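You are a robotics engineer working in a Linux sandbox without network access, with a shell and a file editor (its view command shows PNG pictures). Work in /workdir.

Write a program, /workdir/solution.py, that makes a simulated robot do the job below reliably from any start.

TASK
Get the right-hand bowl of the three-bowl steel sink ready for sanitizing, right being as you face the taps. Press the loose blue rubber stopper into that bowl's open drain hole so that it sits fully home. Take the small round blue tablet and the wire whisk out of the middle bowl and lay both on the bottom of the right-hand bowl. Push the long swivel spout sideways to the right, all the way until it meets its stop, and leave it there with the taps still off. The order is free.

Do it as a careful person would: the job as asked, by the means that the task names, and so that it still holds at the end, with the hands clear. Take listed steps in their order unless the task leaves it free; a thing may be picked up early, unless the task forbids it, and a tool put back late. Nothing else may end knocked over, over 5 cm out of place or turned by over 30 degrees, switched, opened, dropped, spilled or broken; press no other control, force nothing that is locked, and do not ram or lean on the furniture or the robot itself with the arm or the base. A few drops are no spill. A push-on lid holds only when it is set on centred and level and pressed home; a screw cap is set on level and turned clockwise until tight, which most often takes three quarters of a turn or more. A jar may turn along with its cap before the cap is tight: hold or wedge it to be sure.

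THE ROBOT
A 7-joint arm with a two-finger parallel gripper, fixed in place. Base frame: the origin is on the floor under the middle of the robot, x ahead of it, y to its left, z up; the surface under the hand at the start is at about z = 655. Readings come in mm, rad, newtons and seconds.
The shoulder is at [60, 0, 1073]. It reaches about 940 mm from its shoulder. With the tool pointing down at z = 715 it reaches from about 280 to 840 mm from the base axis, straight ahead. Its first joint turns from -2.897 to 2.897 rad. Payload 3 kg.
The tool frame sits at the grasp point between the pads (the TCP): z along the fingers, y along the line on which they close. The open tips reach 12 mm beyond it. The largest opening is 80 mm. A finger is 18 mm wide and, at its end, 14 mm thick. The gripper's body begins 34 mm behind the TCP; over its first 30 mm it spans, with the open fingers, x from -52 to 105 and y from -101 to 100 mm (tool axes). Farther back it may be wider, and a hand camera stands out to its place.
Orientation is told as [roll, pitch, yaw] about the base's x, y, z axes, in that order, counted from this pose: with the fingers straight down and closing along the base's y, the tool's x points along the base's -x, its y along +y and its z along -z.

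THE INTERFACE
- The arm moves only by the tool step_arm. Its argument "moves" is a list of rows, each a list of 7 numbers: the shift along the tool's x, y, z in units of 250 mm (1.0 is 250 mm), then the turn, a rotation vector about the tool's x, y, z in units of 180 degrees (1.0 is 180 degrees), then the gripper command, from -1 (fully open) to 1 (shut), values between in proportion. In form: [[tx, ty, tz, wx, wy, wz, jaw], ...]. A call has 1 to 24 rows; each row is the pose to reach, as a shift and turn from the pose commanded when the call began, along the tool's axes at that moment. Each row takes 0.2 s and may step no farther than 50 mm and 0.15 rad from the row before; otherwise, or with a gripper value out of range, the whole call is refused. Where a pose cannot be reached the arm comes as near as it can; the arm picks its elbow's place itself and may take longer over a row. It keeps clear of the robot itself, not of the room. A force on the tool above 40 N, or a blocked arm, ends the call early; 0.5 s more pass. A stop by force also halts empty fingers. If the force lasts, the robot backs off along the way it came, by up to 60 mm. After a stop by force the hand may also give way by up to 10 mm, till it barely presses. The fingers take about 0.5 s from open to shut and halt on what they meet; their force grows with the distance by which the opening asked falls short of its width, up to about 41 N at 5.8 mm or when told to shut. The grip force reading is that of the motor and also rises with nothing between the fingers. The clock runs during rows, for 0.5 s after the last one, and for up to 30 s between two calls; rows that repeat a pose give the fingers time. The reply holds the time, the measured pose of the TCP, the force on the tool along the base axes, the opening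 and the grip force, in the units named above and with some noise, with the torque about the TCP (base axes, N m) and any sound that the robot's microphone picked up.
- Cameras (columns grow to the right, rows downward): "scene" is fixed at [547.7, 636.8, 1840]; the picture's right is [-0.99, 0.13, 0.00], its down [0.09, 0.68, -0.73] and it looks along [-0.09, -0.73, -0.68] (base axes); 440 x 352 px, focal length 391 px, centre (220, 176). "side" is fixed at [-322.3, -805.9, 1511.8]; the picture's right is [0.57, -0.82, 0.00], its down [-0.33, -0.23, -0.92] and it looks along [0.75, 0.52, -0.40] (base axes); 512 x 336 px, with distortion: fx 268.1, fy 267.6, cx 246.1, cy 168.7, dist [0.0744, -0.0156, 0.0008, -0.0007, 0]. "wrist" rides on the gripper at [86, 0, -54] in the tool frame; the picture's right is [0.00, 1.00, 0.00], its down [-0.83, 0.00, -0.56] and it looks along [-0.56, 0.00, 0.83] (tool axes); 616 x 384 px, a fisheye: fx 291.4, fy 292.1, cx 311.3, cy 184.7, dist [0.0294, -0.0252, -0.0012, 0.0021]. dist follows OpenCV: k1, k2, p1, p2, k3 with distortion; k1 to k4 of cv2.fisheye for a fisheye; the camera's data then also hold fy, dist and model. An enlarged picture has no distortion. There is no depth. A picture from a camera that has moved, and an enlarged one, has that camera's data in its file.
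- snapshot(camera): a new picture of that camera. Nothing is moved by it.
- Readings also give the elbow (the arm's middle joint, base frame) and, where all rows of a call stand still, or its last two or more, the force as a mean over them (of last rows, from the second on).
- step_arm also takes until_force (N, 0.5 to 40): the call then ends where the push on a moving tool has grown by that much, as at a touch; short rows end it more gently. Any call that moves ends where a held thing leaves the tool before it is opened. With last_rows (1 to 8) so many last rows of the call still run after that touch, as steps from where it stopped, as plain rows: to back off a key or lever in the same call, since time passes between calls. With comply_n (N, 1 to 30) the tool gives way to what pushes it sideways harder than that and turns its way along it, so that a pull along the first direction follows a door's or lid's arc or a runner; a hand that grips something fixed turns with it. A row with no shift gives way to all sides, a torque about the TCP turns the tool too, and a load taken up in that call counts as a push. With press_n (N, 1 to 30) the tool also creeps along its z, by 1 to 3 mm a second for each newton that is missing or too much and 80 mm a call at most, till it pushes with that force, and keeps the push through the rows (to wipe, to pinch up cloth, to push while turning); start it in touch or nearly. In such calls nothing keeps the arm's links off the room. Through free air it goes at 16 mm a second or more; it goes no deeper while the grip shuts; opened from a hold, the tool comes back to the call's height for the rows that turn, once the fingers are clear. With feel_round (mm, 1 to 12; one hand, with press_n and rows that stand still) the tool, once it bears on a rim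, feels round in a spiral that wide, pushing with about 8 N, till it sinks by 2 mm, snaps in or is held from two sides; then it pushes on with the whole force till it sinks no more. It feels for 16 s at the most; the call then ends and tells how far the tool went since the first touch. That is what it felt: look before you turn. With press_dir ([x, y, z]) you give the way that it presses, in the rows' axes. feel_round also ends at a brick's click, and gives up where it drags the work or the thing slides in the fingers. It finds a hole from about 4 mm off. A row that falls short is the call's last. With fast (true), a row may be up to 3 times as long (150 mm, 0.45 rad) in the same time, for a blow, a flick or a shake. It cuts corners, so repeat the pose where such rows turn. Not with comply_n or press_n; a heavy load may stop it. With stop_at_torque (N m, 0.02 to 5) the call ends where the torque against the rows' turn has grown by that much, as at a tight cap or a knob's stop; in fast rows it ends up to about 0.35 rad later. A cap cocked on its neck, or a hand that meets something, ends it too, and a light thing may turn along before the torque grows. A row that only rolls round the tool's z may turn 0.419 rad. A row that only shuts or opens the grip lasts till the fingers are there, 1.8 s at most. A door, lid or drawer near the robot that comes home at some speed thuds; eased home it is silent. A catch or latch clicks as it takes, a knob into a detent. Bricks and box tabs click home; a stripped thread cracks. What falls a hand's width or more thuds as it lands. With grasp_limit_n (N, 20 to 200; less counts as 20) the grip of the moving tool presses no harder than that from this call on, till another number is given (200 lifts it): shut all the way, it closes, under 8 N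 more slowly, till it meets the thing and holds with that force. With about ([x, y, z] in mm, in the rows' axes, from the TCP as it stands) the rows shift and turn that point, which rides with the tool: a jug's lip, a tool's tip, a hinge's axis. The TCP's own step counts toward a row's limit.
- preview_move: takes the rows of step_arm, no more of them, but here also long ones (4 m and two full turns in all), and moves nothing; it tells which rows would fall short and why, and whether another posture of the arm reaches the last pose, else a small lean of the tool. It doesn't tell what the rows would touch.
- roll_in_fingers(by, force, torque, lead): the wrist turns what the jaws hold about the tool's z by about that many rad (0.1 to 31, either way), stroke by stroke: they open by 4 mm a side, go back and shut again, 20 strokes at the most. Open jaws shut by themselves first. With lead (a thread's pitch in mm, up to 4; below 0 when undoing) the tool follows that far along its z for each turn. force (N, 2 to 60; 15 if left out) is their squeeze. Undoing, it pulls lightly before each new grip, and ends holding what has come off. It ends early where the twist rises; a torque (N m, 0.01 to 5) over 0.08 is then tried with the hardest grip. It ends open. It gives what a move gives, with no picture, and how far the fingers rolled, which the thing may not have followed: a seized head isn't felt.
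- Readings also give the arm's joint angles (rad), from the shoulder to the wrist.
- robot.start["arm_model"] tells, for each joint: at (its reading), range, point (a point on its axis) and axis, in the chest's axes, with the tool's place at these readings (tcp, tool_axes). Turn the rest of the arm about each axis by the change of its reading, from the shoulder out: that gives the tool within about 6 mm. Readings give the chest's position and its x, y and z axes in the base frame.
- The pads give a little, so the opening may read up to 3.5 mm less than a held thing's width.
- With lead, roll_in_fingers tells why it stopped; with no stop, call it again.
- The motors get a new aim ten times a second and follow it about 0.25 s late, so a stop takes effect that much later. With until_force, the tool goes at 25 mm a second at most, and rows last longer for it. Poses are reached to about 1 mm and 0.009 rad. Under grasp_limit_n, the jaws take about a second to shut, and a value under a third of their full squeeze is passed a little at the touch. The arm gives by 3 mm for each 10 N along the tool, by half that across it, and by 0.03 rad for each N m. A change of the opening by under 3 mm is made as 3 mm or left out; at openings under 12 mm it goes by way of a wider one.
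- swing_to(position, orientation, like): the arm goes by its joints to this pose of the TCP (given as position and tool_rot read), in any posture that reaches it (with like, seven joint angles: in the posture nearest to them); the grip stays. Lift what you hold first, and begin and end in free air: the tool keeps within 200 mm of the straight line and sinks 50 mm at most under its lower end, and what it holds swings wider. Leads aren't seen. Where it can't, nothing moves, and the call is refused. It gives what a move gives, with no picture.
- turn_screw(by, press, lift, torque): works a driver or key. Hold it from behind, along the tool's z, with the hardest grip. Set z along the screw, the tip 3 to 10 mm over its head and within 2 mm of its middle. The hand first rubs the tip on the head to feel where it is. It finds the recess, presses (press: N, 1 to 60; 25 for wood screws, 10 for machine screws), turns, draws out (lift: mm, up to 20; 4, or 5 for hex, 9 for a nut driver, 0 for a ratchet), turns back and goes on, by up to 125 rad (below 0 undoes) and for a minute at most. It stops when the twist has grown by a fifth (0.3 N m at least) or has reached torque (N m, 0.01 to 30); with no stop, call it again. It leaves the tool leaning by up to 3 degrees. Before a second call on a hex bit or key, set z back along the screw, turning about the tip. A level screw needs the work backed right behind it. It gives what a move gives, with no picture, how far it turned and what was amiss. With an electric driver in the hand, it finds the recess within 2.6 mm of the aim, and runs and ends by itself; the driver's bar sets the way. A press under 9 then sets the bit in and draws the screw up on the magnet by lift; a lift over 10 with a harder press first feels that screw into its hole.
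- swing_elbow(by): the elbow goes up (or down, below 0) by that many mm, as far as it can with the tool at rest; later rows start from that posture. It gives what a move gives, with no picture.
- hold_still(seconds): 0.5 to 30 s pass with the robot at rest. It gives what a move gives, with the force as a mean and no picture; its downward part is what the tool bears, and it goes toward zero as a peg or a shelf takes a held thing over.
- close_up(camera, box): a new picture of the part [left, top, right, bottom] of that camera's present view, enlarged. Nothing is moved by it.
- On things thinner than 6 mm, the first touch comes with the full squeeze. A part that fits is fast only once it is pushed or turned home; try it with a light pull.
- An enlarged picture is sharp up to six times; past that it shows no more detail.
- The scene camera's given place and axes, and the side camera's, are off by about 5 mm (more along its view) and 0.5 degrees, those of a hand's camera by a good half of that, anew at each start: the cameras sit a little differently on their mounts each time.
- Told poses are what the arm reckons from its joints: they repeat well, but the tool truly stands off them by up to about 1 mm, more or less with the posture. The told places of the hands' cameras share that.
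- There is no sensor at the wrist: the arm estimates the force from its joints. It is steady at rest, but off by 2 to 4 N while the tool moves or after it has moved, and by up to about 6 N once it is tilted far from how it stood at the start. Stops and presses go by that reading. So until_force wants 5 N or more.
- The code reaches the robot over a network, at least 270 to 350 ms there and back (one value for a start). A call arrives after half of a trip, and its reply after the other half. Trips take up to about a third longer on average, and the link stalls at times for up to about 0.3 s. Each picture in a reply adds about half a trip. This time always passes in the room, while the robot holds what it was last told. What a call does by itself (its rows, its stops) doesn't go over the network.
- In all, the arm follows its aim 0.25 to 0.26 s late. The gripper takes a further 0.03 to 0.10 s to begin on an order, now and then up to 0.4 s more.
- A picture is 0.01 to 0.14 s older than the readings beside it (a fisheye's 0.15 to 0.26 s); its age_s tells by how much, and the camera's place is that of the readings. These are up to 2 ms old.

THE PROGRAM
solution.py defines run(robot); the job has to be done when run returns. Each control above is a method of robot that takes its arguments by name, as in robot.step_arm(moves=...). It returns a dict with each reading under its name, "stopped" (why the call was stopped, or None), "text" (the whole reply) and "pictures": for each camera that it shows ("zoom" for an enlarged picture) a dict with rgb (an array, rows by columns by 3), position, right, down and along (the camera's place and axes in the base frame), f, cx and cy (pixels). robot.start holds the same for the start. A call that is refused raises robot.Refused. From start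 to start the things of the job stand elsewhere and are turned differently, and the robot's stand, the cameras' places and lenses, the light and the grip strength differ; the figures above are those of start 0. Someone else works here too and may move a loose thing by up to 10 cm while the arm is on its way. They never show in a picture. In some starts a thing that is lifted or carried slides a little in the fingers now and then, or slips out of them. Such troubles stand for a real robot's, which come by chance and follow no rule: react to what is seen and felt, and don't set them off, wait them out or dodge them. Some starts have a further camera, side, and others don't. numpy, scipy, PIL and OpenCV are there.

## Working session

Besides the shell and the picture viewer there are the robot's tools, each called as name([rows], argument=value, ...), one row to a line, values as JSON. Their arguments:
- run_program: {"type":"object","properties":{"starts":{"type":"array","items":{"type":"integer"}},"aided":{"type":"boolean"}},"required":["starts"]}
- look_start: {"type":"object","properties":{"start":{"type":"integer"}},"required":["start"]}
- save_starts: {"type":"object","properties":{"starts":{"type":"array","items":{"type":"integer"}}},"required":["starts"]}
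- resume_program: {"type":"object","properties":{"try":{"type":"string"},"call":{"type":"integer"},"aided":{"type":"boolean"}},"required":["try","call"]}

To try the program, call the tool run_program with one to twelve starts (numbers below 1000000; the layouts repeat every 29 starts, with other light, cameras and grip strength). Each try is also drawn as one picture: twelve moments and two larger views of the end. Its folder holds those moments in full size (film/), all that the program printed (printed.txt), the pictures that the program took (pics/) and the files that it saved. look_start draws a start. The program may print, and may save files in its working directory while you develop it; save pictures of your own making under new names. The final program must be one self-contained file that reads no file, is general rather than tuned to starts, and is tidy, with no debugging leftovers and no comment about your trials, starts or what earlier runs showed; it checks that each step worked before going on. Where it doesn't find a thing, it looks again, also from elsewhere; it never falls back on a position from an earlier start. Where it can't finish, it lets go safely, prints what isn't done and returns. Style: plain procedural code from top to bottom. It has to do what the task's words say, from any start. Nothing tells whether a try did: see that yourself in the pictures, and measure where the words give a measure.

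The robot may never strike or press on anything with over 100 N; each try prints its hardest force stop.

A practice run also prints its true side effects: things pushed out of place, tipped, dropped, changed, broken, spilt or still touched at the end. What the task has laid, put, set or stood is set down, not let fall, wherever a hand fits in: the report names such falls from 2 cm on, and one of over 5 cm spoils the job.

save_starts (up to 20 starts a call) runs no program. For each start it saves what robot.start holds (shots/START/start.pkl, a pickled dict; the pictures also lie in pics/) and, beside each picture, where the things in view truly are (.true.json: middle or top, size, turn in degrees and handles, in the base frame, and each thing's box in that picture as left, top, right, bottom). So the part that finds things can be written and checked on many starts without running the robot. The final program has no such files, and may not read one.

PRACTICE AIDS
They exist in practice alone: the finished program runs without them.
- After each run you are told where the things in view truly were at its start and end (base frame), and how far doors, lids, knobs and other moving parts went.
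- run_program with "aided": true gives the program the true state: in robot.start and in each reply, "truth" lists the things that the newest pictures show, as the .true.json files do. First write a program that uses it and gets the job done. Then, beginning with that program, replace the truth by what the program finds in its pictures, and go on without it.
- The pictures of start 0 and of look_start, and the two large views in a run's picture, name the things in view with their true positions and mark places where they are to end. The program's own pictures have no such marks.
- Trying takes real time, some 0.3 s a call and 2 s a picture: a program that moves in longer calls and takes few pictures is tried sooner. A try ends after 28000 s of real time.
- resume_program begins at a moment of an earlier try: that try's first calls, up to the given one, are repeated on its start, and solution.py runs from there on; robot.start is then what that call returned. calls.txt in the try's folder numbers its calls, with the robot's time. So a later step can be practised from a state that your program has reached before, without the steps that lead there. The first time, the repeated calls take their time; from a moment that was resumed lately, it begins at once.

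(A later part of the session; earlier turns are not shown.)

View /workdir/runs/027_start188/film.png

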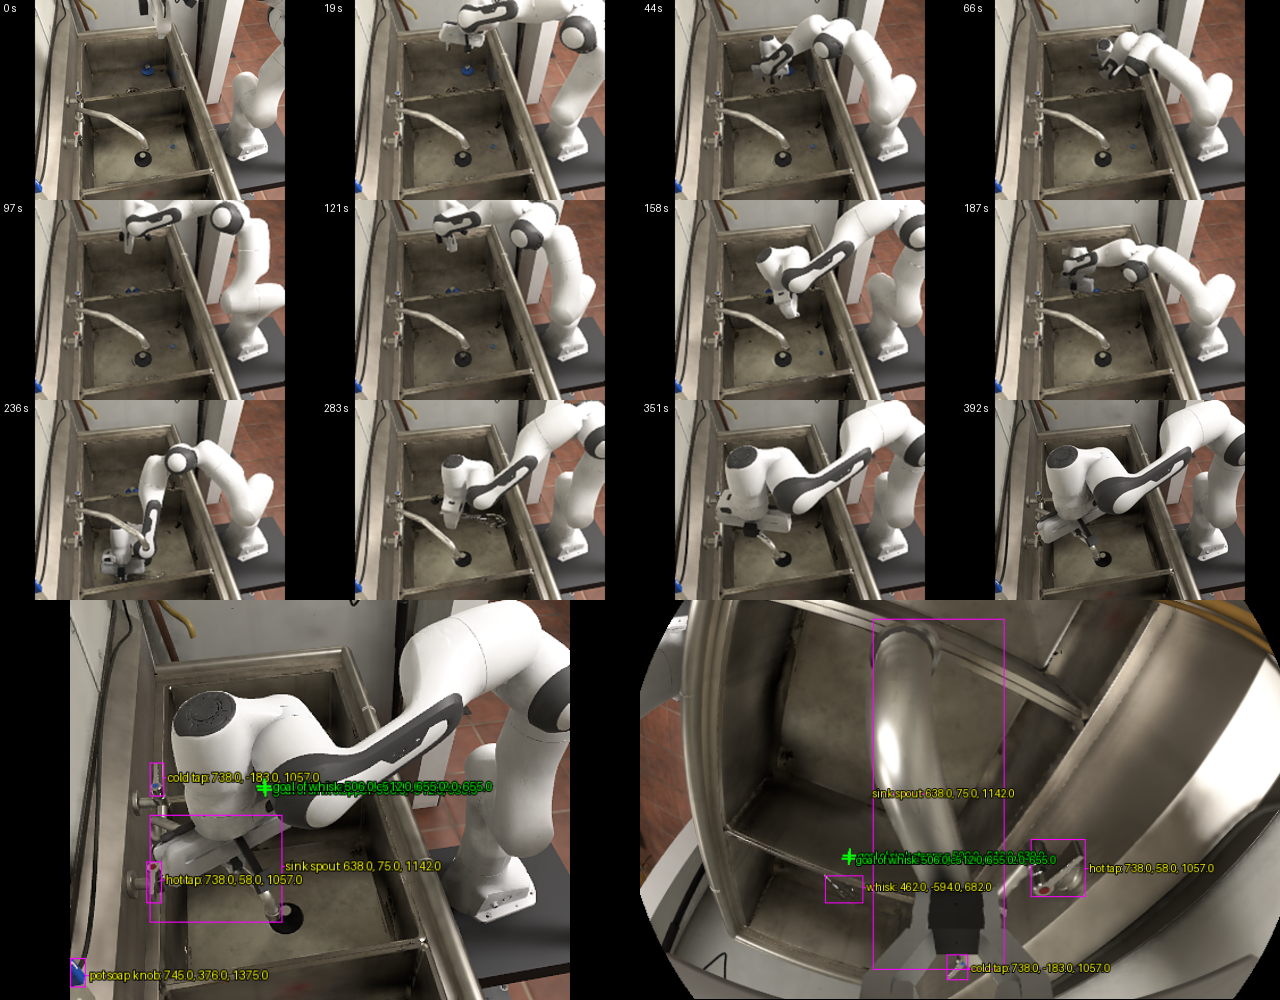

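View /workdir/runs/027_start193/film.png

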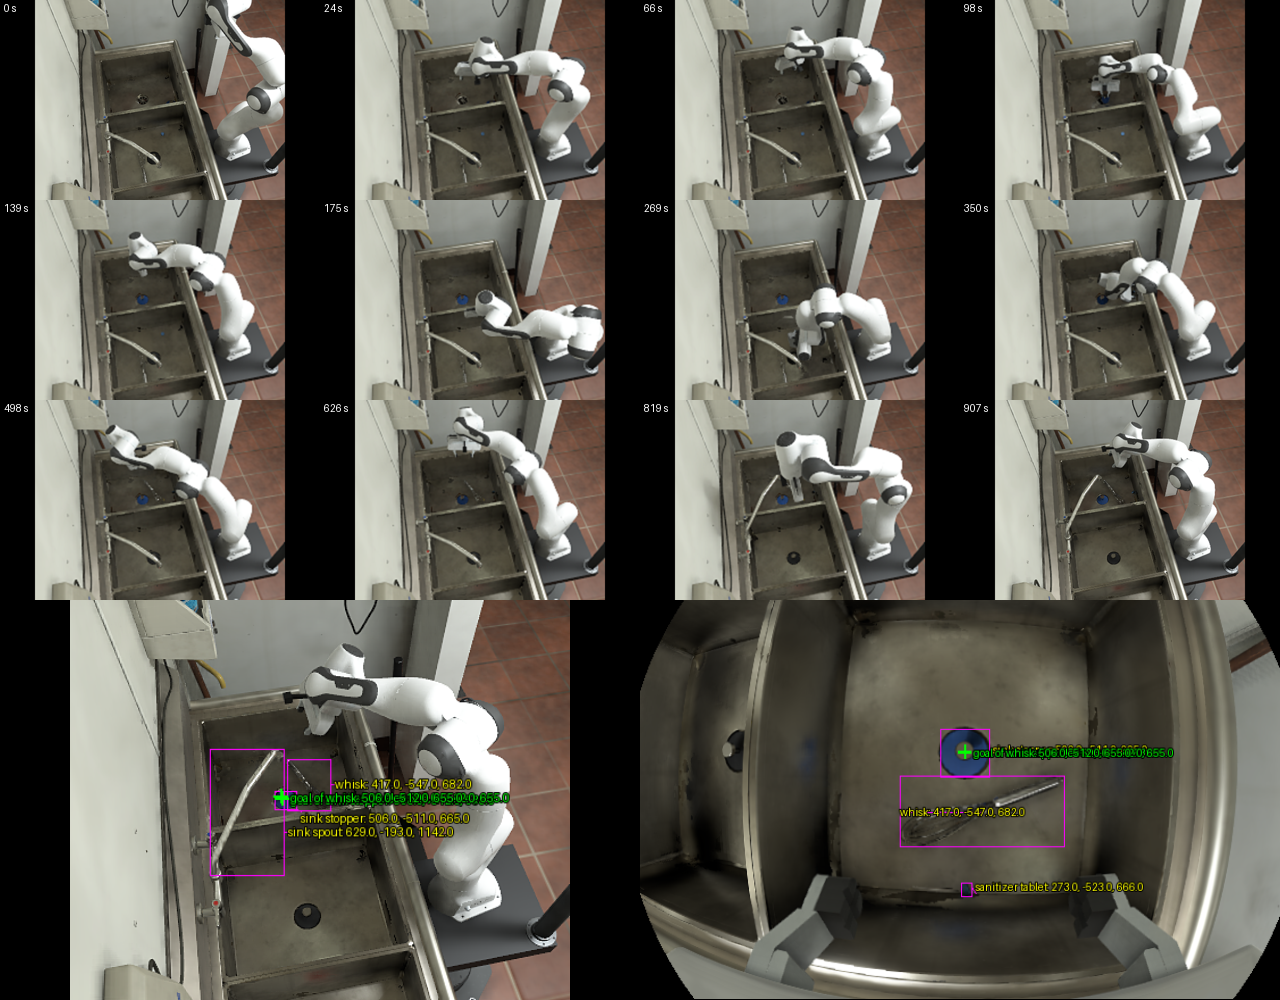

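```bash
cd /workdir && wc -l src/* && cat build.sh && cat src/a_*.py src/b_*.py
```

```text
   81 src/a_head.py
  190 src/b_arm.py
  163 src/c_move.py
  101 src/d_see.py
  311 src/e_find.py
  471 src/f_work.py
   71 src/g_run.py
   33 src/x_drag.py
    6 src/x_force.py
    2 src/x_lim.py
   29 src/x_plug.py
   57 src/z_aided.py
   64 src/z_dev.py
 1579 total
cd /workdir
cat src/a_head.py src/b_arm.py src/c_move.py src/d_see.py src/e_find.py src/f_work.py src/g_run.py > final.py
if [ "$1" = dev ]; then cat final.py src/z_dev.py > solution.py; else grep -v "job.score" final.py > solution.py; fi
python3 -c "import ast;ast.parse(open('solution.py').read())"; wc -l solution.py
"""Ready the right-hand bowl of a three-bowl sink for sanitizing.

The sink is found in the pictures, and all work is done in its own frame: the origin is on the
room's floor under the right-hand drain, u points to the taps, v to the left and z up (mm, rad).
Every move is first played through on a model of the arm and of the sink with its fittings.
"""
from types import SimpleNamespace

import cv2
import numpy as np
from scipy.optimize import least_squares
from scipy.spatial.transform import Rotation

# The sink.
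BOTTOM, GRATE, RIM = 655.0, 639.0, 892.0
HALF = np.array([245.0, 219.0])
RIGHT, MIDDLE = np.array([[0.0, 0.0], [0.0, 462.0]])
PIVOT = np.array([232.0, 450.0])
SPOUT = np.array([[0.0, 1010.0], [0.0, 1076.0], [188.0, 1181.0], [322.0, 1186.0], [336.0, 1140.0]])
SPOUT_TRAVEL = np.radians([54.0, -50.0])
BOXES = np.array([
    [[-315, -305, 0], [-245, 1230, 892]],       # front wall
    [[-315, -305, 0], [-276, 1230, 936]],       # front roll
    [[-315, -305, 0], [280, -219, 892]],        # right wall
    [[-315, -305, 0], [280, -255, 936]],        # right roll
    [[-245, 219, 0], [245, 243, 892]],          # divider
    [[-245, 681, 0], [245, 705, 892]],          # divider
    [[245, -305, 0], [400, 1230, 892]],         # back wall
    [[270, -305, 0], [400, 1230, 1120]],        # backsplash
    [[355, -900, 0], [900, 1500, 2500]],        # wall behind
    [[-800, -900, 0], [400, -370, 2500]],       # wall to the right
    [[208, 280, 980], [280, 620, 1075]],        # taps
    [[130, -380, 1170], [360, -175, 1600]],     # presoak dispenser
    [[125, -260, 1055], [280, -175, 1180]],     # its hose
    [[130, 830, 770], [360, 960, 1600]],        # soap dispenser and its tubes
    [[-425, -120, 0], [-380, -72, 1190]],       # mop handle
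], float)

# The loose things.
TABLET_RADIUS, TABLET_HEIGHT = 11.5, 11.0
PLUG_RADIUS, PLUG_DISC, PLUG_HEIGHT, KNOB_RADIUS, KNOB_EDGE = 41.0, 11.0, 52.0, 14.0, 49.0
HANDLE_END = -19.0
# Along the whisk from its middle: the least, the best and the greatest distance for a grip on these parts.
HANDLE, WIRES = (-100.0, -55.0, -47.0), (85.0, 98.0, 112.0)
# Along the whisk from its middle: distance, height of its axis as it lies, and radius.
WHISK = np.array([[-134, 11, 10], [-40, 16, 10], [0, 19, 10], [40, 22, 21], [80, 26, 28], [118, 27, 26]], float)
# Along the whisk from its middle: distance and half the width of its outline.
WHISK_OUTLINE = np.array([[-133, 10.5], [-22, 10.5], [-17, 5], [0, 7], [20, 11], [60, 21], [80, 24.5], [98, 26],
                          [120, 23], [135, 14], [144, 0]])

# The arm: link offsets and twists, the sense and zero of each joint, and balls that cover its links.
LINKS = [(0, 0, 0), (0, 0, -1), (0, 316, 1), (82.5, 0, 1), (-82.5, 384, -1), (0, 0, 1), (88, 0, 1)]
SENSE = np.array([1, 1, 1, -1, 1, -1, 1.0])
ZERO = np.array([0, 0, 0, 0, 0, np.pi, np.pi / 4])
FLANGE_TO_TCP = 207.0
STRAIGHT_ELBOW = 0.467
CHAINS = [
    (1, (0, -80, 0), (0, -170, 0), 60, 2), (2, (0, 0, -110), (30, 0, -50), 58, 2),
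    (2, (82, 20, 0), (82, 60, 0), 55, 2), (3, (0, 0, 20), (0, 0, 60), 55, 2),
    (3, (-50, 50, 15), (-82, 100, 0), 58, 2), (4, (0, 0, -250), (0, 0, -215), 58, 2),
    (4, (0, 30, -190), (0, 55, -165), 48, 2), (4, (16, 82, -135), (16, 100, -45), 27, 4),
    (4, (-16, 82, -135), (-16, 100, -45), 27, 4), (4, (0, 40, 0), (0, 82, 0), 52, 3),
    (5, (0, 0, -5), (0, 0, 12), 50, 2), (5, (45, 0, 15), (45, 20, 15), 45, 2),
    (5, (88, -20, 0), (88, 45, 0), 46, 3), (6, (0, 0, 60), (0, 0, 80), 45, 2),
    (6, (28, 28, 80), (52, 52, 82), 29, 2), (7, (0, -73, -90), (0, 73, -90), 30, 5),
    (7, (0, -78, -57), (0, 78, -57), 22, 5), (7, (10, -93, -42), (10, 93, -42), 8, 2),
    (7, (-10, -93, -42), (-10, 93, -42), 8, 2), (7, (-50, -10, -47), (-50, -10, -79), 2, 2),
    (7, (-50, 10, -47), (-50, 10, -79), 2, 2), (7, (96, -11, -50), (108, -11, -68), 1, 2),
    (7, (96, 11, -50), (108, 11, -68), 1, 2), (7, (93, 0, -66), (93, 0, -66), 16, 1),
    (7, (40, 0, -88), (64, 0, -79), 10, 2)]
BALLS = np.array([(link, *p, r) for link, a, b, r, n in CHAINS for p in np.linspace(a, b, n)])
BALL_LINK = BALLS[:, 0].astype(int)
FINGER = np.array([[0, 7, 4, 11], [0, 13, -12, 12], [0, 18, -27, 12]], float)
TIP, PAD_MIDDLE, PAD_HALF_WIDTH, FINGER_THICKNESS, WIDE = 12.0, 4.0, 9.0, 14.0, 80.0
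DOWN = np.diag([-1.0, 1.0, -1.0])
UP = np.array([0.0, 0.0, 1.0])
CAMERA_AT = np.array([86.0, 0.0, -54.0])
CAMERA_TILT = 0.593

# The height from which the hand goes down into a bowl, and the least gap that a planned move must leave.
HOVER, LEAST_ROOM = 1000.0, 3.0


# ---------------------------------------------------------------- arm model

def turn(axis, angle):
    """Rotation matrices about x, y or z (0, 1, 2) for any array of angles."""
    vectors = np.multiply.outer(np.asarray(angle, float), np.eye(3)[axis])
    return Rotation.from_rotvec(vectors.reshape(-1, 3)).as_matrix().reshape(vectors.shape + (3,))


def turn_between(start, end):
    """Rotation vectors that take the axes `start` to the axes `end`."""
    change = end @ np.swapaxes(start, -1, -2)
    return Rotation.from_matrix(change.reshape(-1, 3, 3)).as_rotvec().reshape(change.shape[:-1])


def shoulder_of(job):
    return (job.shoulder - job.origin) @ job.axes


def link_frames(job, q):
    """Axes and origins of the seven links and of the tool, for any array of postures."""
    angle = q * SENSE + ZERO
    x, y, z = (np.broadcast_to(row, q.shape[:-1] + (3,)) for row in job.axes)
    p = shoulder_of(job)
    axes, points = [], []
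    for i, (a, d, twist) in enumerate(LINKS):
        if twist:
            y, z = twist * z, -twist * y
        p = p + a * x + d * z
        c, s = np.cos(angle[..., i, None]), np.sin(angle[..., i, None])
        x, y = c * x + s * y, c * y - s * x
        axes.append(np.stack([x, y, z], -1))
        points.append(p)
    axes.append(np.stack([(y - x) / 2 ** 0.5, -(x + y) / 2 ** 0.5, z], -1))
    points.append(p + FLANGE_TO_TCP * z)
    return np.stack(axes, -3), np.stack(points, -2)


def solve_joints(job, q, position, axes, rounds):
    """Least joint motion from q to the tool poses, as the arm itself does it; also the miss in mm."""
    for step in range(rounds + 1):
        frames, points = link_frames(job, q)
        error = np.concatenate([(position - points[..., 7, :]) / 300, turn_between(frames[..., 7, :, :], axes)], -1)
        if step == rounds:
            return q, 300 * np.linalg.norm(error, axis=-1)
        spin = frames[..., :7, :, 2] * SENSE[:, None]
        effect = np.concatenate([np.cross(spin, points[..., 7:, :] - points[..., :7, :]) / 300, spin], -1)
        gram = np.swapaxes(effect, -1, -2) @ effect + 1e-4 * np.eye(6)
        change = (effect @ np.linalg.solve(gram, error[..., None]))[..., 0]
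        q = q + change / np.maximum(1, np.abs(change).max(-1, keepdims=True) / 0.4)


def spout_points(angle, count=40):
    """Points along the spout's tube, swung by `angle` from straight ahead toward the left."""
    length = np.r_[0, np.cumsum(np.linalg.norm(np.diff(SPOUT, axis=0), axis=1))]
    reach, z = (np.interp(np.linspace(0, length[-1], count), length, column) for column in SPOUT.T)
    return np.c_[PIVOT[0] - reach * np.cos(angle), PIVOT[1] + reach * np.sin(angle), z]


def finger_balls(opening):
    one = FINGER + [0, opening / 2, 0, 0]
    return np.concatenate([one, one * [1, -1, 1, 1]])


def slim_fingers(opening):
    """The fingers without their margin, for slow and guarded work next to a wall."""
    return finger_balls(opening) - [0, 0, 0, 2]


def gap_between(centres, radii, others):
    """Smallest gap between balls that move and fixed balls (rows of x, y, z, radius)."""
    squares = (centres ** 2).sum(-1)[..., None] - 2 * centres @ others[:, :3].T + (others[:, :3] ** 2).sum(-1)
    return (np.sqrt(np.maximum(squares, 0)) - others[:, 3] - radii[..., None]).min((-1, -2))


def clearance(job, q, riders, things=None, spout=None):
    """Smallest gap in mm between the arm and its surroundings; nearness of a joint's end counts too.

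    `riders` are balls in the tool frame (fingers, what they hold), which may touch the bowl's bottom.
    `things` are fixed balls to keep off, and `spout` takes the place of the spout's balls.
    """
    frames, points = link_frames(job, q)
    body = points[..., BALL_LINK, :] + (frames[..., BALL_LINK, :, :] @ BALLS[:, 1:4, None])[..., 0]
    ridden = points[..., 7:, :] + riders[..., :3] @ np.swapaxes(frames[..., 7, :, :], -1, -2)
    centres = np.concatenate([body, ridden], -2)
    radii = np.concatenate([np.broadcast_to(BALLS[:, 4], body.shape[:-1]),
                            np.broadcast_to(riders[..., 3], ridden.shape[:-1])], -1)
    gaps = [(body[..., 2] - BALLS[:, 4] - BOTTOM).min(-1) + 4]
    for low, high in BOXES:
        out = np.maximum(low - centres, centres - high)
        distance = np.sqrt((np.maximum(out, 0) ** 2).sum(-1)) + np.minimum(out.max(-1), 0)
        gaps.append((distance - radii).min(-1))
    if spout is None:
        tube = np.concatenate([spout_points(angle, 24) for angle in job.spout])
        gaps.append(gap_between(centres, radii, np.c_[tube, np.full(len(tube), 22.0)]))
    else:
        gaps.append(gap_between(body, radii[..., :len(BALLS)], spout))
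    if things is not None and len(things):
        gaps.append(gap_between(centres, radii, things) + 6)
    column = np.array([[*(shoulder_of(job) - drop * UP), 115] for drop in range(0, 350, 70)])
    far = np.r_[BALL_LINK >= 5, np.ones(ridden.shape[-2], bool)]
    gaps.append(gap_between(centres[..., far, :], radii[..., far], column))
    hand, forearm = np.r_[BALL_LINK == 7, np.ones(ridden.shape[-2], bool)], np.flatnonzero(BALL_LINK == 4)[:-3]
    apart = np.linalg.norm(centres[..., hand, None, :] - body[..., None, forearm, :], axis=-1)
    gaps.append((apart - radii[..., hand, None] - BALLS[forearm, 4]).min((-1, -2)) - 5)
    gaps.append(200 * np.minimum(q - job.limits[:, 0], job.limits[:, 1] - q).min(-1))
    bend = q[..., 3] - STRAIGHT_ELBOW
    gaps.append(200 * bend * np.abs(bend))
    return np.min(gaps, axis=0)


def postures(job, position, axes):
    """One posture for each tool pose, with the elbow swung at random; also whether it gets there."""
    count = len(position)
    reach = (position - FLANGE_TO_TCP * axes[:, :, 2]) @ job.axes.T + job.origin - job.shoulder
    swing = job.random.normal(0, 0.45, count)
    q = np.tile([0.0, 0.3, 0.0, 1.7, 0.0, 1.1, 0.0], (count, 1))
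    q[:, 0] = np.arctan2(reach[:, 1], reach[:, 0]) - swing
    q[:, 2] = swing
    spin = np.swapaxes(link_frames(job, q)[0][:, 7], 1, 2) @ axes
    q[:, 6] = np.arctan2(spin[:, 1, 0] - spin[:, 0, 1], spin[:, 0, 0] + spin[:, 1, 1])
    q, miss = solve_joints(job, q, position, axes, 14)
    middle = job.limits.mean(1)
    return (q - middle + np.pi) % (2 * np.pi) - np.pi + middle, miss < 0.5


def awkwardness(job, q):
    """Cost, in mm of clearance, of an elbow swung sideways or a wrist near its straight line."""
    points = link_frames(job, q)[1]
    across = np.cross(points[..., 4, :] - points[..., 0, :], UP)
    across /= np.linalg.norm(across, axis=-1, keepdims=True)
    sideways = ((points[..., 3, :] - points[..., 0, :]) * across).sum(-1)
    return np.abs(sideways) / 40 + 3 * np.maximum(np.abs(q[..., 4]) - 1.0, 0)


def best_poses(job, family, low, high, things=None, spout=None, enough=30.0, keep=30):
    """Search a family of tool poses for those with most room and least cost.

    family(numbers) gives the positions, axes, riders and costs for rows of numbers between low and high.
    """
    low, high = np.array(low, float), np.array(high, float)
    numbers = job.random.uniform(low, high, (900, len(low)))
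    q, pool = None, None
    for spread in (0.06, 0.03, 0.015, None):
        position, axes, riders, cost = family(numbers)
        if q is None:
            q, reached = postures(job, position, axes)
        else:
            q, miss = solve_joints(job, q, position, axes, 5)
            reached = miss < 0.5
        room = np.where(reached, clearance(job, q, riders, things, spout), -999)
        cost = cost + awkwardness(job, q)
        new = [numbers, q, room, cost]
        pool = new if pool is None else [np.concatenate(pair) for pair in zip(pool, new)]
        order = np.argsort(pool[3] - np.minimum(pool[2], enough))
        chosen = []
        for i in order[:600]:
            if len(chosen) < keep and (np.abs(pool[1][chosen] - pool[1][i]).max(-1, initial=0) > 0.15).all():
                chosen.append(i)
        pool = [part[chosen] for part in pool]
        if spread:
            numbers, q = np.repeat(pool[0], 14, 0), np.repeat(pool[1], 14, 0)
            numbers = np.clip(numbers + job.random.normal(0, spread, numbers.shape) * (high - low), low, high)
            q = q + job.random.normal(0, 2.5 * spread, q.shape)
    position, axes, riders, _ = family(pool[0])
    riders = np.broadcast_to(riders, (len(position),) + riders.shape[-2:])
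    return SimpleNamespace(numbers=pool[0], q=pool[1], room=pool[2], cost=pool[3],
                           position=position, axes=axes, riders=riders)


def between(start, end, count):
    """`count` poses on the straight way from one (position, axes) to another, the first left out."""
    spin = turn_between(start[1], end[1])
    poses = []
    for part in np.linspace(0, 1, count + 1)[1:]:
        change = Rotation.from_rotvec((part * spin).reshape(-1, 3)).as_matrix().reshape(spin.shape + (3,))
        poses.append((start[0] + part * (end[0] - start[0]), change @ start[1]))
    return poses


def rehearse(job, q, poses, riders, things=None, spout=None):
    """Follow tool poses on the model; gives the last posture and the least clearance on the way."""
    room = np.inf
    for position, axes in poses:
        before = q
        q, miss = solve_joints(job, q, position, axes, 3)
        smooth = (miss < 1) & (np.abs(q - before).max(-1) < 0.5)
        room = np.minimum(room, np.where(smooth, clearance(job, q, riders, things, spout), -999))
    return q, room
```

```bash
cd /workdir && cat src/c_move.py src/d_see.py src/g_run.py
```

```text
# ---------------------------------------------------------------- moving

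class Setback(Exception):
    """A step did not go as planned; the caller backs out and looks again."""


def note(job, reply):
    """Keep the readings of a move, with the tool's pose in the sink's frame."""
    if reply is not job.reply:
        job.reply, job.looked = reply, None
    job.q = np.array(reply["joint angles"], float)
    job.position = (np.array(reply["position"]) - job.origin) @ job.axes
    job.tool = job.axes.T @ Rotation.from_euler("xyz", reply["tool_rot"]).as_matrix() @ DOWN
    return reply


def step_through(job, poses, **options):
    """Send tool poses as rows, in as many calls as it takes; False if a call was cut short."""
    for first in range(0, len(poses), 24):
        rows = [[*((position - job.position) @ job.tool / 250), *(turn_between(job.tool, axes) @ job.tool / np.pi),
                 1 - 2 * job.opening / WIDE] for position, axes in poses[first:first + 24]]
        reply = note(job, job.robot.step_arm(moves=np.round(rows, 6).tolist(), **options))
        if reply["stopped"] or np.linalg.norm(poses[first:first + 24][-1][0] - job.position) > 15:
            return False
    return True


def poses_along(start, corners, pace):
    """Poses at most `pace` mm apart on the straight ways from `start` through the corner poses."""
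    poses = []
    for corner in corners:
        length = max(np.linalg.norm(corner[0] - start[0]), 300 * np.linalg.norm(turn_between(start[1], corner[1])))
        poses += between(start, corner, max(1, int(np.ceil(length / pace))))
        start = corner
    return poses


def move(job, corners, pace=28.0, **options):
    """Go straight through the corner poses, `pace` mm to a row; False if it was cut short."""
    return step_through(job, poses_along((job.position, job.tool), corners, pace), **options)


def set_fingers(job, opening, **options):
    """Open or shut the fingers where the tool stands; gives the opening that they reach."""
    job.opening = opening
    step_through(job, [(job.position, job.tool)] * 3, **options)
    return job.reply["opening"]


def riders_now(job):
    return np.concatenate([finger_balls(job.reply["opening"]), job.load])


def travel(job, target):
    """Swing by the joints to a posture above the sink, by way of another one if that gives more room."""
    riders = riders_now(job)

    def room_between(a, b):
        part = np.linspace(0, 1, 25)[:, None, None]
        return clearance(job, a + part * (b - a), riders).min(0)

    def above_sink(n):
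        return n[:, :3], turn(2, n[:, 3]) @ turn(1, n[:, 4]) @ DOWN, riders, 10 * np.abs(n[:, 4])

    route = [target]
    wanted = min(30, clearance(job, np.array([job.q, target]), riders).min() - 3)
    direct = room_between(job.q[None], target[None])[0]
    if direct < wanted:
        stops = best_poses(job, above_sink, [-260, 0, HOVER, -4, -0.3], [0, 520, 1300, 4, 0.3], enough=45, keep=40).q
        stops = np.concatenate([stops, (job.q + target) / 2 + job.random.normal(0, 0.2, (120, 7))])
        room = np.minimum(room_between(job.q[None], stops), room_between(stops, target[None]))
        length = np.linalg.norm(stops - job.q, axis=1) + np.linalg.norm(stops - target, axis=1)
        best = np.argmax(np.minimum(room, wanted) - 2 * length)
        if max(room[best], direct) < min(8, wanted):
            raise Setback("no clear way above the sink")
        if room[best] > direct:
            route.insert(0, stops[best])
    for goal in route:
        start = job.q
        points = link_frames(job, np.linspace(start, goal, 10))[1][:, 7]
        length = np.linalg.norm(np.diff(points, axis=0), axis=1).sum()
        count = int(max(length / 350, np.abs(goal - start).max() / 2.0)) + 1
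        for q in np.linspace(start, goal, count + 1)[1:]:
            frames, points = link_frames(job, q)
            angles = Rotation.from_matrix(job.axes @ frames[7] @ DOWN).as_euler("xyz")
            reply = job.robot.swing_to(position=(job.axes @ points[7] + job.origin).tolist(),
                                       orientation=angles.tolist(), like=q.tolist())
            if note(job, reply)["stopped"] or np.linalg.norm(link_frames(job, job.q)[1] - points, axis=1).max() > 50:
                raise Setback(f"a swing fell short ({reply['stopped']})")


def plan_way(job, goals, things=None, variants=10, descent=True):
    """Choose one of the goal poses and a way from it up out of its bowl; a descent has to lead back there too.

    Gives the goal, the corner poses from the goal upward, the posture at the top and the room on the way.
    """
    pick = np.repeat(np.arange(len(goals.q)), variants)
    start, riders, cost = (goals.position[pick], goals.axes[pick]), goals.riders[pick], goals.cost[pick]
    free = np.array([-70.0, 0.0, 0.0]) + np.where(start[0][:, 1:2] > MIDDLE[1] / 2, [0, MIDDLE[1] - 40, 0], [0, 30, 0])
    inward = (free - start[0]) * [1, 1, 0]
    upright = turn_between(start[1], Rotation.from_rotvec(np.cross(UP, start[1][:, :, 2])).as_matrix() @ start[1])
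    shift, level, higher = job.random.uniform(0, 1, (3, len(pick), 1)) * (np.arange(len(pick)) % variants > 0)[:, None]
    corners = [start, (start[0] + 70 * UP, start[1])]
    for height, part in ((850, 0.7), (HOVER + 60 * higher, 1.0)):
        position = start[0] * [1, 1, 0] + part * shift * inward + np.maximum(height, corners[1][0][:, 2:]) * UP
        corners.append((position, Rotation.from_rotvec(part * level * upright).as_matrix() @ start[1]))
    low_part = [start] + between(corners[0], corners[1], 3)
    high_part = between(corners[1], corners[2], 6) + between(corners[2], corners[3], 7)
    q, low = rehearse(job, goals.q[pick], low_part, riders, things)
    top, high = rehearse(job, q, high_part, riders, things)
    if descent:
        q, high_again = rehearse(job, top, high_part[::-1], riders, things)
        q, low_again = rehearse(job, q, low_part[::-1], riders, things)
        low, high = np.minimum(low, low_again), np.minimum(high, high_again)
        cost = cost + 20 * np.abs(q - goals.q[pick]).max(-1)
    room = np.minimum(low, high)
    best = np.argmax(np.minimum(room, 30) + 0.4 * np.minimum(high, 35) - cost - shift[:, 0] - level[:, 0])
    return SimpleNamespace(corners=[(p[best], axes[best]) for p, axes in corners], top=top[best], room=room[best],
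                           high_room=high[best], numbers=goals.numbers[pick[best]], riders=riders[best], things=things)


def hand_axes(yaw, pitch, roll=0.0):
    return turn(2, yaw) @ turn(0, roll) @ turn(1, pitch) @ DOWN


def way_to_drain(job, opening, things=None, yaw=None):
    """A way down to where the finger tips touch the knob of a stopper that is home in the right-hand drain."""
    def family(n):
        axes = hand_axes(n[:, 0], n[:, 1])
        tips = np.array([*RIGHT, GRATE + PLUG_HEIGHT]) + PAD_HALF_WIDTH * np.tanh(20 * n[:, 1:2]) * axes[:, :, 0]
        cost = 60 * np.abs(n[:, 1]) + (0 if yaw is None else 20 * (1 - np.cos(n[:, 0] - yaw)))
        return tips - TIP * axes[:, :, 2], axes, finger_balls(opening), cost
    return plan_way(job, best_poses(job, family, [-4, -0.6], [4, 0.6], things, enough=20), things)


def go_down(job, way, opening=None):
    """Travel to the top of a planned way and follow it down to the corner just above its goal."""
    if way.room < LEAST_ROOM:
        raise Setback("no room for the hand there")
    travel(job, way.top)
    if opening is not None:
        job.opening = opening
    poses = poses_along((job.position, job.tool), way.corners[:0:-1], 14)
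    room = rehearse(job, job.q, poses, way.riders, way.things)[1]
    if room < 0:
        raise Setback("the arm does not stand as planned")
    guard = {} if min(room, way.high_room) > 18 else {"until_force": 12}
    if not move(job, way.corners[:0:-1], **guard):
        raise Setback(f"stopped on the way down ({job.reply['stopped']})")


def go_up(job):
    """Rise out of the bowl from where the tool stands, with whatever it holds."""
    if job.position[2] > HOVER - 25:
        return
    here = SimpleNamespace(q=job.q[None], position=job.position[None], axes=job.tool[None], numbers=np.zeros((1, 1)),
                           riders=riders_now(job)[None], cost=np.zeros(1))
    way = plan_way(job, here, variants=60, descent=False)
    guard = {} if way.high_room > 18 else {"until_force": 15}
    if not (move(job, way.corners[1:2], pace=12) and move(job, way.corners[2:], pace=22, **guard)):
        raise Setback(f"stopped on the way up ({job.reply['stopped']})")


# ---------------------------------------------------------------- cameras

def in_sink_frame(job, picture):
    """A picture with its camera's place and axes in the sink's frame, a hand camera's set right by its mount."""
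    axes = np.stack([picture["right"], picture["down"], picture["along"]], 1)
    place = np.array(picture["position"], float)
    if "hand" in picture:
        place = place + axes @ job.mount[:3]
        axes = axes @ Rotation.from_rotvec(job.mount[3:] / 1000).as_matrix()
    return dict(picture, place=(place - job.origin) @ job.axes, axes=job.axes.T @ axes)


def with_hand(job, picture):
    """A hand camera's picture, with balls for the parts of the hand that it shows (base frame)."""
    balls = np.concatenate([finger_balls(job.reply["opening"]), BALLS[BALL_LINK == 7, 1:][5:10]])
    centres = (job.position + balls[:, :3] @ job.tool.T) @ job.axes.T + job.origin
    return dict(picture, hand=np.c_[centres, balls[:, 3] + 4])


def project(view, points):
    """Pixels of points; those that the lens does not see fall far outside the picture."""
    x, y, z = np.moveaxis((points - view["place"]) @ view["axes"], -1, 0)
    k = view.get("dist", np.zeros(5))
    if view.get("model") == "fisheye":
        radius = np.hypot(x, y) + 1e-9
        angle = np.arctan2(radius, z)
        scale = angle * np.polyval([k[3], k[2], k[1], k[0], 1], angle ** 2) / radius
        a, b, seen = x * scale, y * scale, angle < 1.0
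    else:
        a, b = x / np.maximum(z, 1), y / np.maximum(z, 1)
        square = a * a + b * b
        scale, seen = np.polyval([k[4], k[1], k[0], 1], square), (z > 1) & (square < 2.2)
        a, b = (a * scale + 2 * k[2] * a * b + k[3] * (square + 2 * a * a),
                b * scale + k[2] * (square + 2 * b * b) + 2 * k[3] * a * b)
    pixels = np.stack([view["f"] * a + view["cx"], view.get("fy", view["f"]) * b + view["cy"]], -1)
    return np.where(seen[..., None], pixels, -1e4)


def sample(job, picture, points):
    """The logarithm of a picture's colours at a grid of points; NaN where they are out of sight."""
    view = in_sink_frame(job, picture)
    pixels = project(view, points).astype(np.float32)
    seen = ((pixels >= 1) & (pixels <= np.array(view["rgb"].shape[1::-1]) - 2)).all(-1)
    rays = points - view["place"]
    rays /= np.linalg.norm(rays, axis=-1, keepdims=True)
    for *centre, radius in view.get("hand", []):
        towards = (centre - job.origin) @ job.axes - view["place"]
        seen &= rays @ towards < np.sqrt(towards @ towards - radius ** 2)
    colours = cv2.GaussianBlur(np.log(view["rgb"].astype(np.float32) + 12), (0, 0), 0.7)
    return np.where(seen[..., None], cv2.remap(colours, pixels, None, cv2.INTER_LINEAR), np.nan)


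def level_grid(centre, half, height, step):
    """Points on a level patch, `step` apart: u grows with the column and v with the row."""
    u, v = (c + np.arange(-h, h + step / 2, step) for c, h in zip(centre, np.broadcast_to(half, 2)))
    return np.stack([*np.meshgrid(u, v), np.full((len(v), len(u)), height)], -1)


def snapshot(job, camera):
    picture = job.robot.snapshot(camera=camera)["pictures"][camera]
    return with_hand(job, picture) if camera == "wrist" else picture


def enlarge(job, centre, half):
    """An enlarged picture from the hand camera of a patch of a bowl's bottom."""
    lens = job.robot.start["pictures"]["wrist"]
    axes = job.tool @ turn(1, -CAMERA_TILT) @ turn(2, np.pi / 2)
    view = dict(lens, place=job.position + job.tool @ CAMERA_AT, axes=axes)
    pixels = project(view, level_grid(centre, half, BOTTOM, 10.0).reshape(-1, 3))
    pixels = np.clip(pixels[pixels[:, 0] > -1e3], [110, 0], np.array(lens["rgb"].shape[1::-1]) - [110, 25])
    if len(pixels) == 0 or np.ptp(pixels, axis=0).min() < 10:
        raise Setback("the place is out of the camera's view")
    box = [int(x) for x in (*pixels.min(0), *pixels.max(0))]
    return with_hand(job, job.robot.close_up(camera="wrist", box=box)["pictures"]["zoom"])


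def camera_poses(job, target, low, high, yaw=None):
    """Postures from which the hand camera looks down at `target` from a place between low and high."""
    def family(n):
        aim = target - n[:, :3]
        lean = np.cross(-UP, aim / np.linalg.norm(aim, axis=1, keepdims=True))
        axes = Rotation.from_rotvec(lean).as_matrix() @ turn(2, n[:, 3]) @ turn(1, CAMERA_TILT - 0.13) @ DOWN
        cost = np.linalg.norm(n[:, :3] - (np.array(low) + high) / 2, axis=1) / 10 + 3 * np.abs(np.sin(2 * n[:, 3]))
        if yaw is not None:
            cost = cost + 20 * (1 - np.cos(n[:, 3] - yaw))
        return n[:, :3] - axes @ CAMERA_AT, axes, finger_balls(WIDE), cost
    return best_poses(job, family, [*low, -4], [*high, 4], enough=40)


def go_look(job, target, low, high, yaw=None):
    """Take the hand camera to look at `target`, and note the yaw that it looks with."""
    go_up(job)
    poses = camera_poses(job, target, low, high, yaw)
    best = np.argmax(np.minimum(poses.room, 40) - poses.cost - 2 * np.abs(poses.q - job.q).max(1))
    if poses.room[best] < 10:
        raise Setback("no place to look from")
    travel(job, poses.q[best])
    set_fingers(job, WIDE)
    job.yaw = poses.numbers[best, 3]


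# ---------------------------------------------------------------- the job

def seat_plug(job):
    """One try at getting the stopper home; True when it is seen in the drain and felt to be all the way down."""
    if np.linalg.norm(search(job, "plug", [RIGHT]).centre - RIGHT) > 7 or job.proud:
        job.seated = job.proud = False
        place_plug(job)
        if np.linalg.norm(search(job, "plug", [RIGHT]).centre - RIGHT) > 7:
            return False
    job.seated = job.seated or press_plug(job)
    job.proud = not job.seated
    return job.seated


def lay(job, name):
    """One try at laying a thing in the right-hand bowl; True when it has been set down and is seen there."""
    if name not in job.laid:
        search(job, name, [MIDDLE, RIGHT])
        (move_whisk if name == "whisk" else move_tablet)(job)
    if name in job.laid and bowl_of(search(job, name, [RIGHT, MIDDLE])) is not RIGHT:
        job.laid.remove(name)
    return name in job.laid


def swing_spout(job):
    """One try at pushing the spout to its right-hand stop; True when it is seen there."""
    if len(job.spout) > 1:
        locate_spout(job)
    if not job.pushed or job.spout[0] > SPOUT_TRAVEL[1] + 0.04:
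        push_spout(job)
        job.pushed = True
        locate_spout(job)
    return job.spout[0] < SPOUT_TRAVEL[1] + 0.04


def keep_trying(job, step, tries):
    """Repeat a step until it has worked, backing out after each setback."""
    for _ in range(tries):
        try:
            if step(job):
                return True
        except (Setback, job.robot.Refused) as trouble:
            print("Setback:", trouble)
            try:
                back_out(job)
            except (Setback, job.robot.Refused) as trouble:
                print("Setback while backing out:", trouble)
    return False


def run(robot):
    model = robot.start["arm_model"]
    job = SimpleNamespace(
        robot=robot, reply=None, random=np.random.default_rng(0), limits=np.array(model["range"]),
        shoulder=np.array(robot.start["chest position"]) + model["point"][0],
        origin=np.zeros(3), axes=np.eye(3), mount=np.zeros(6), sightings=[], yaw=0.0,
        spout=list(np.linspace(*SPOUT_TRAVEL, 20)), plug=None, whisk=None, tablet=None, doubted=None,
        opening=WIDE, load=np.zeros((0, 4)), taken=None, seated=False, proud=False, pushed=False, laid=set())
    note(job, robot.start)
    if not all(keep_trying(job, step, 3) for step in (locate_sink, locate_spout, measure_sink)):
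        print("Nothing is done: the sink could not be measured.")
        return
    in_bowl = {"the stopper in the drain": seat_plug,
               "the tablet in the right-hand bowl": lambda job: lay(job, "tablet"),
               "the whisk in the right-hand bowl": lambda job: lay(job, "whisk")}
    everything = {**in_bowl, "the spout at its right-hand stop": swing_spout}
    for parts, tries in ((in_bowl, 7), (everything, 5), (everything, 3)):
        undone = [part for part, step in parts.items() if not keep_trying(job, step, tries)]
    print("Not done: " + "; ".join(undone) if undone else "All done.")
```

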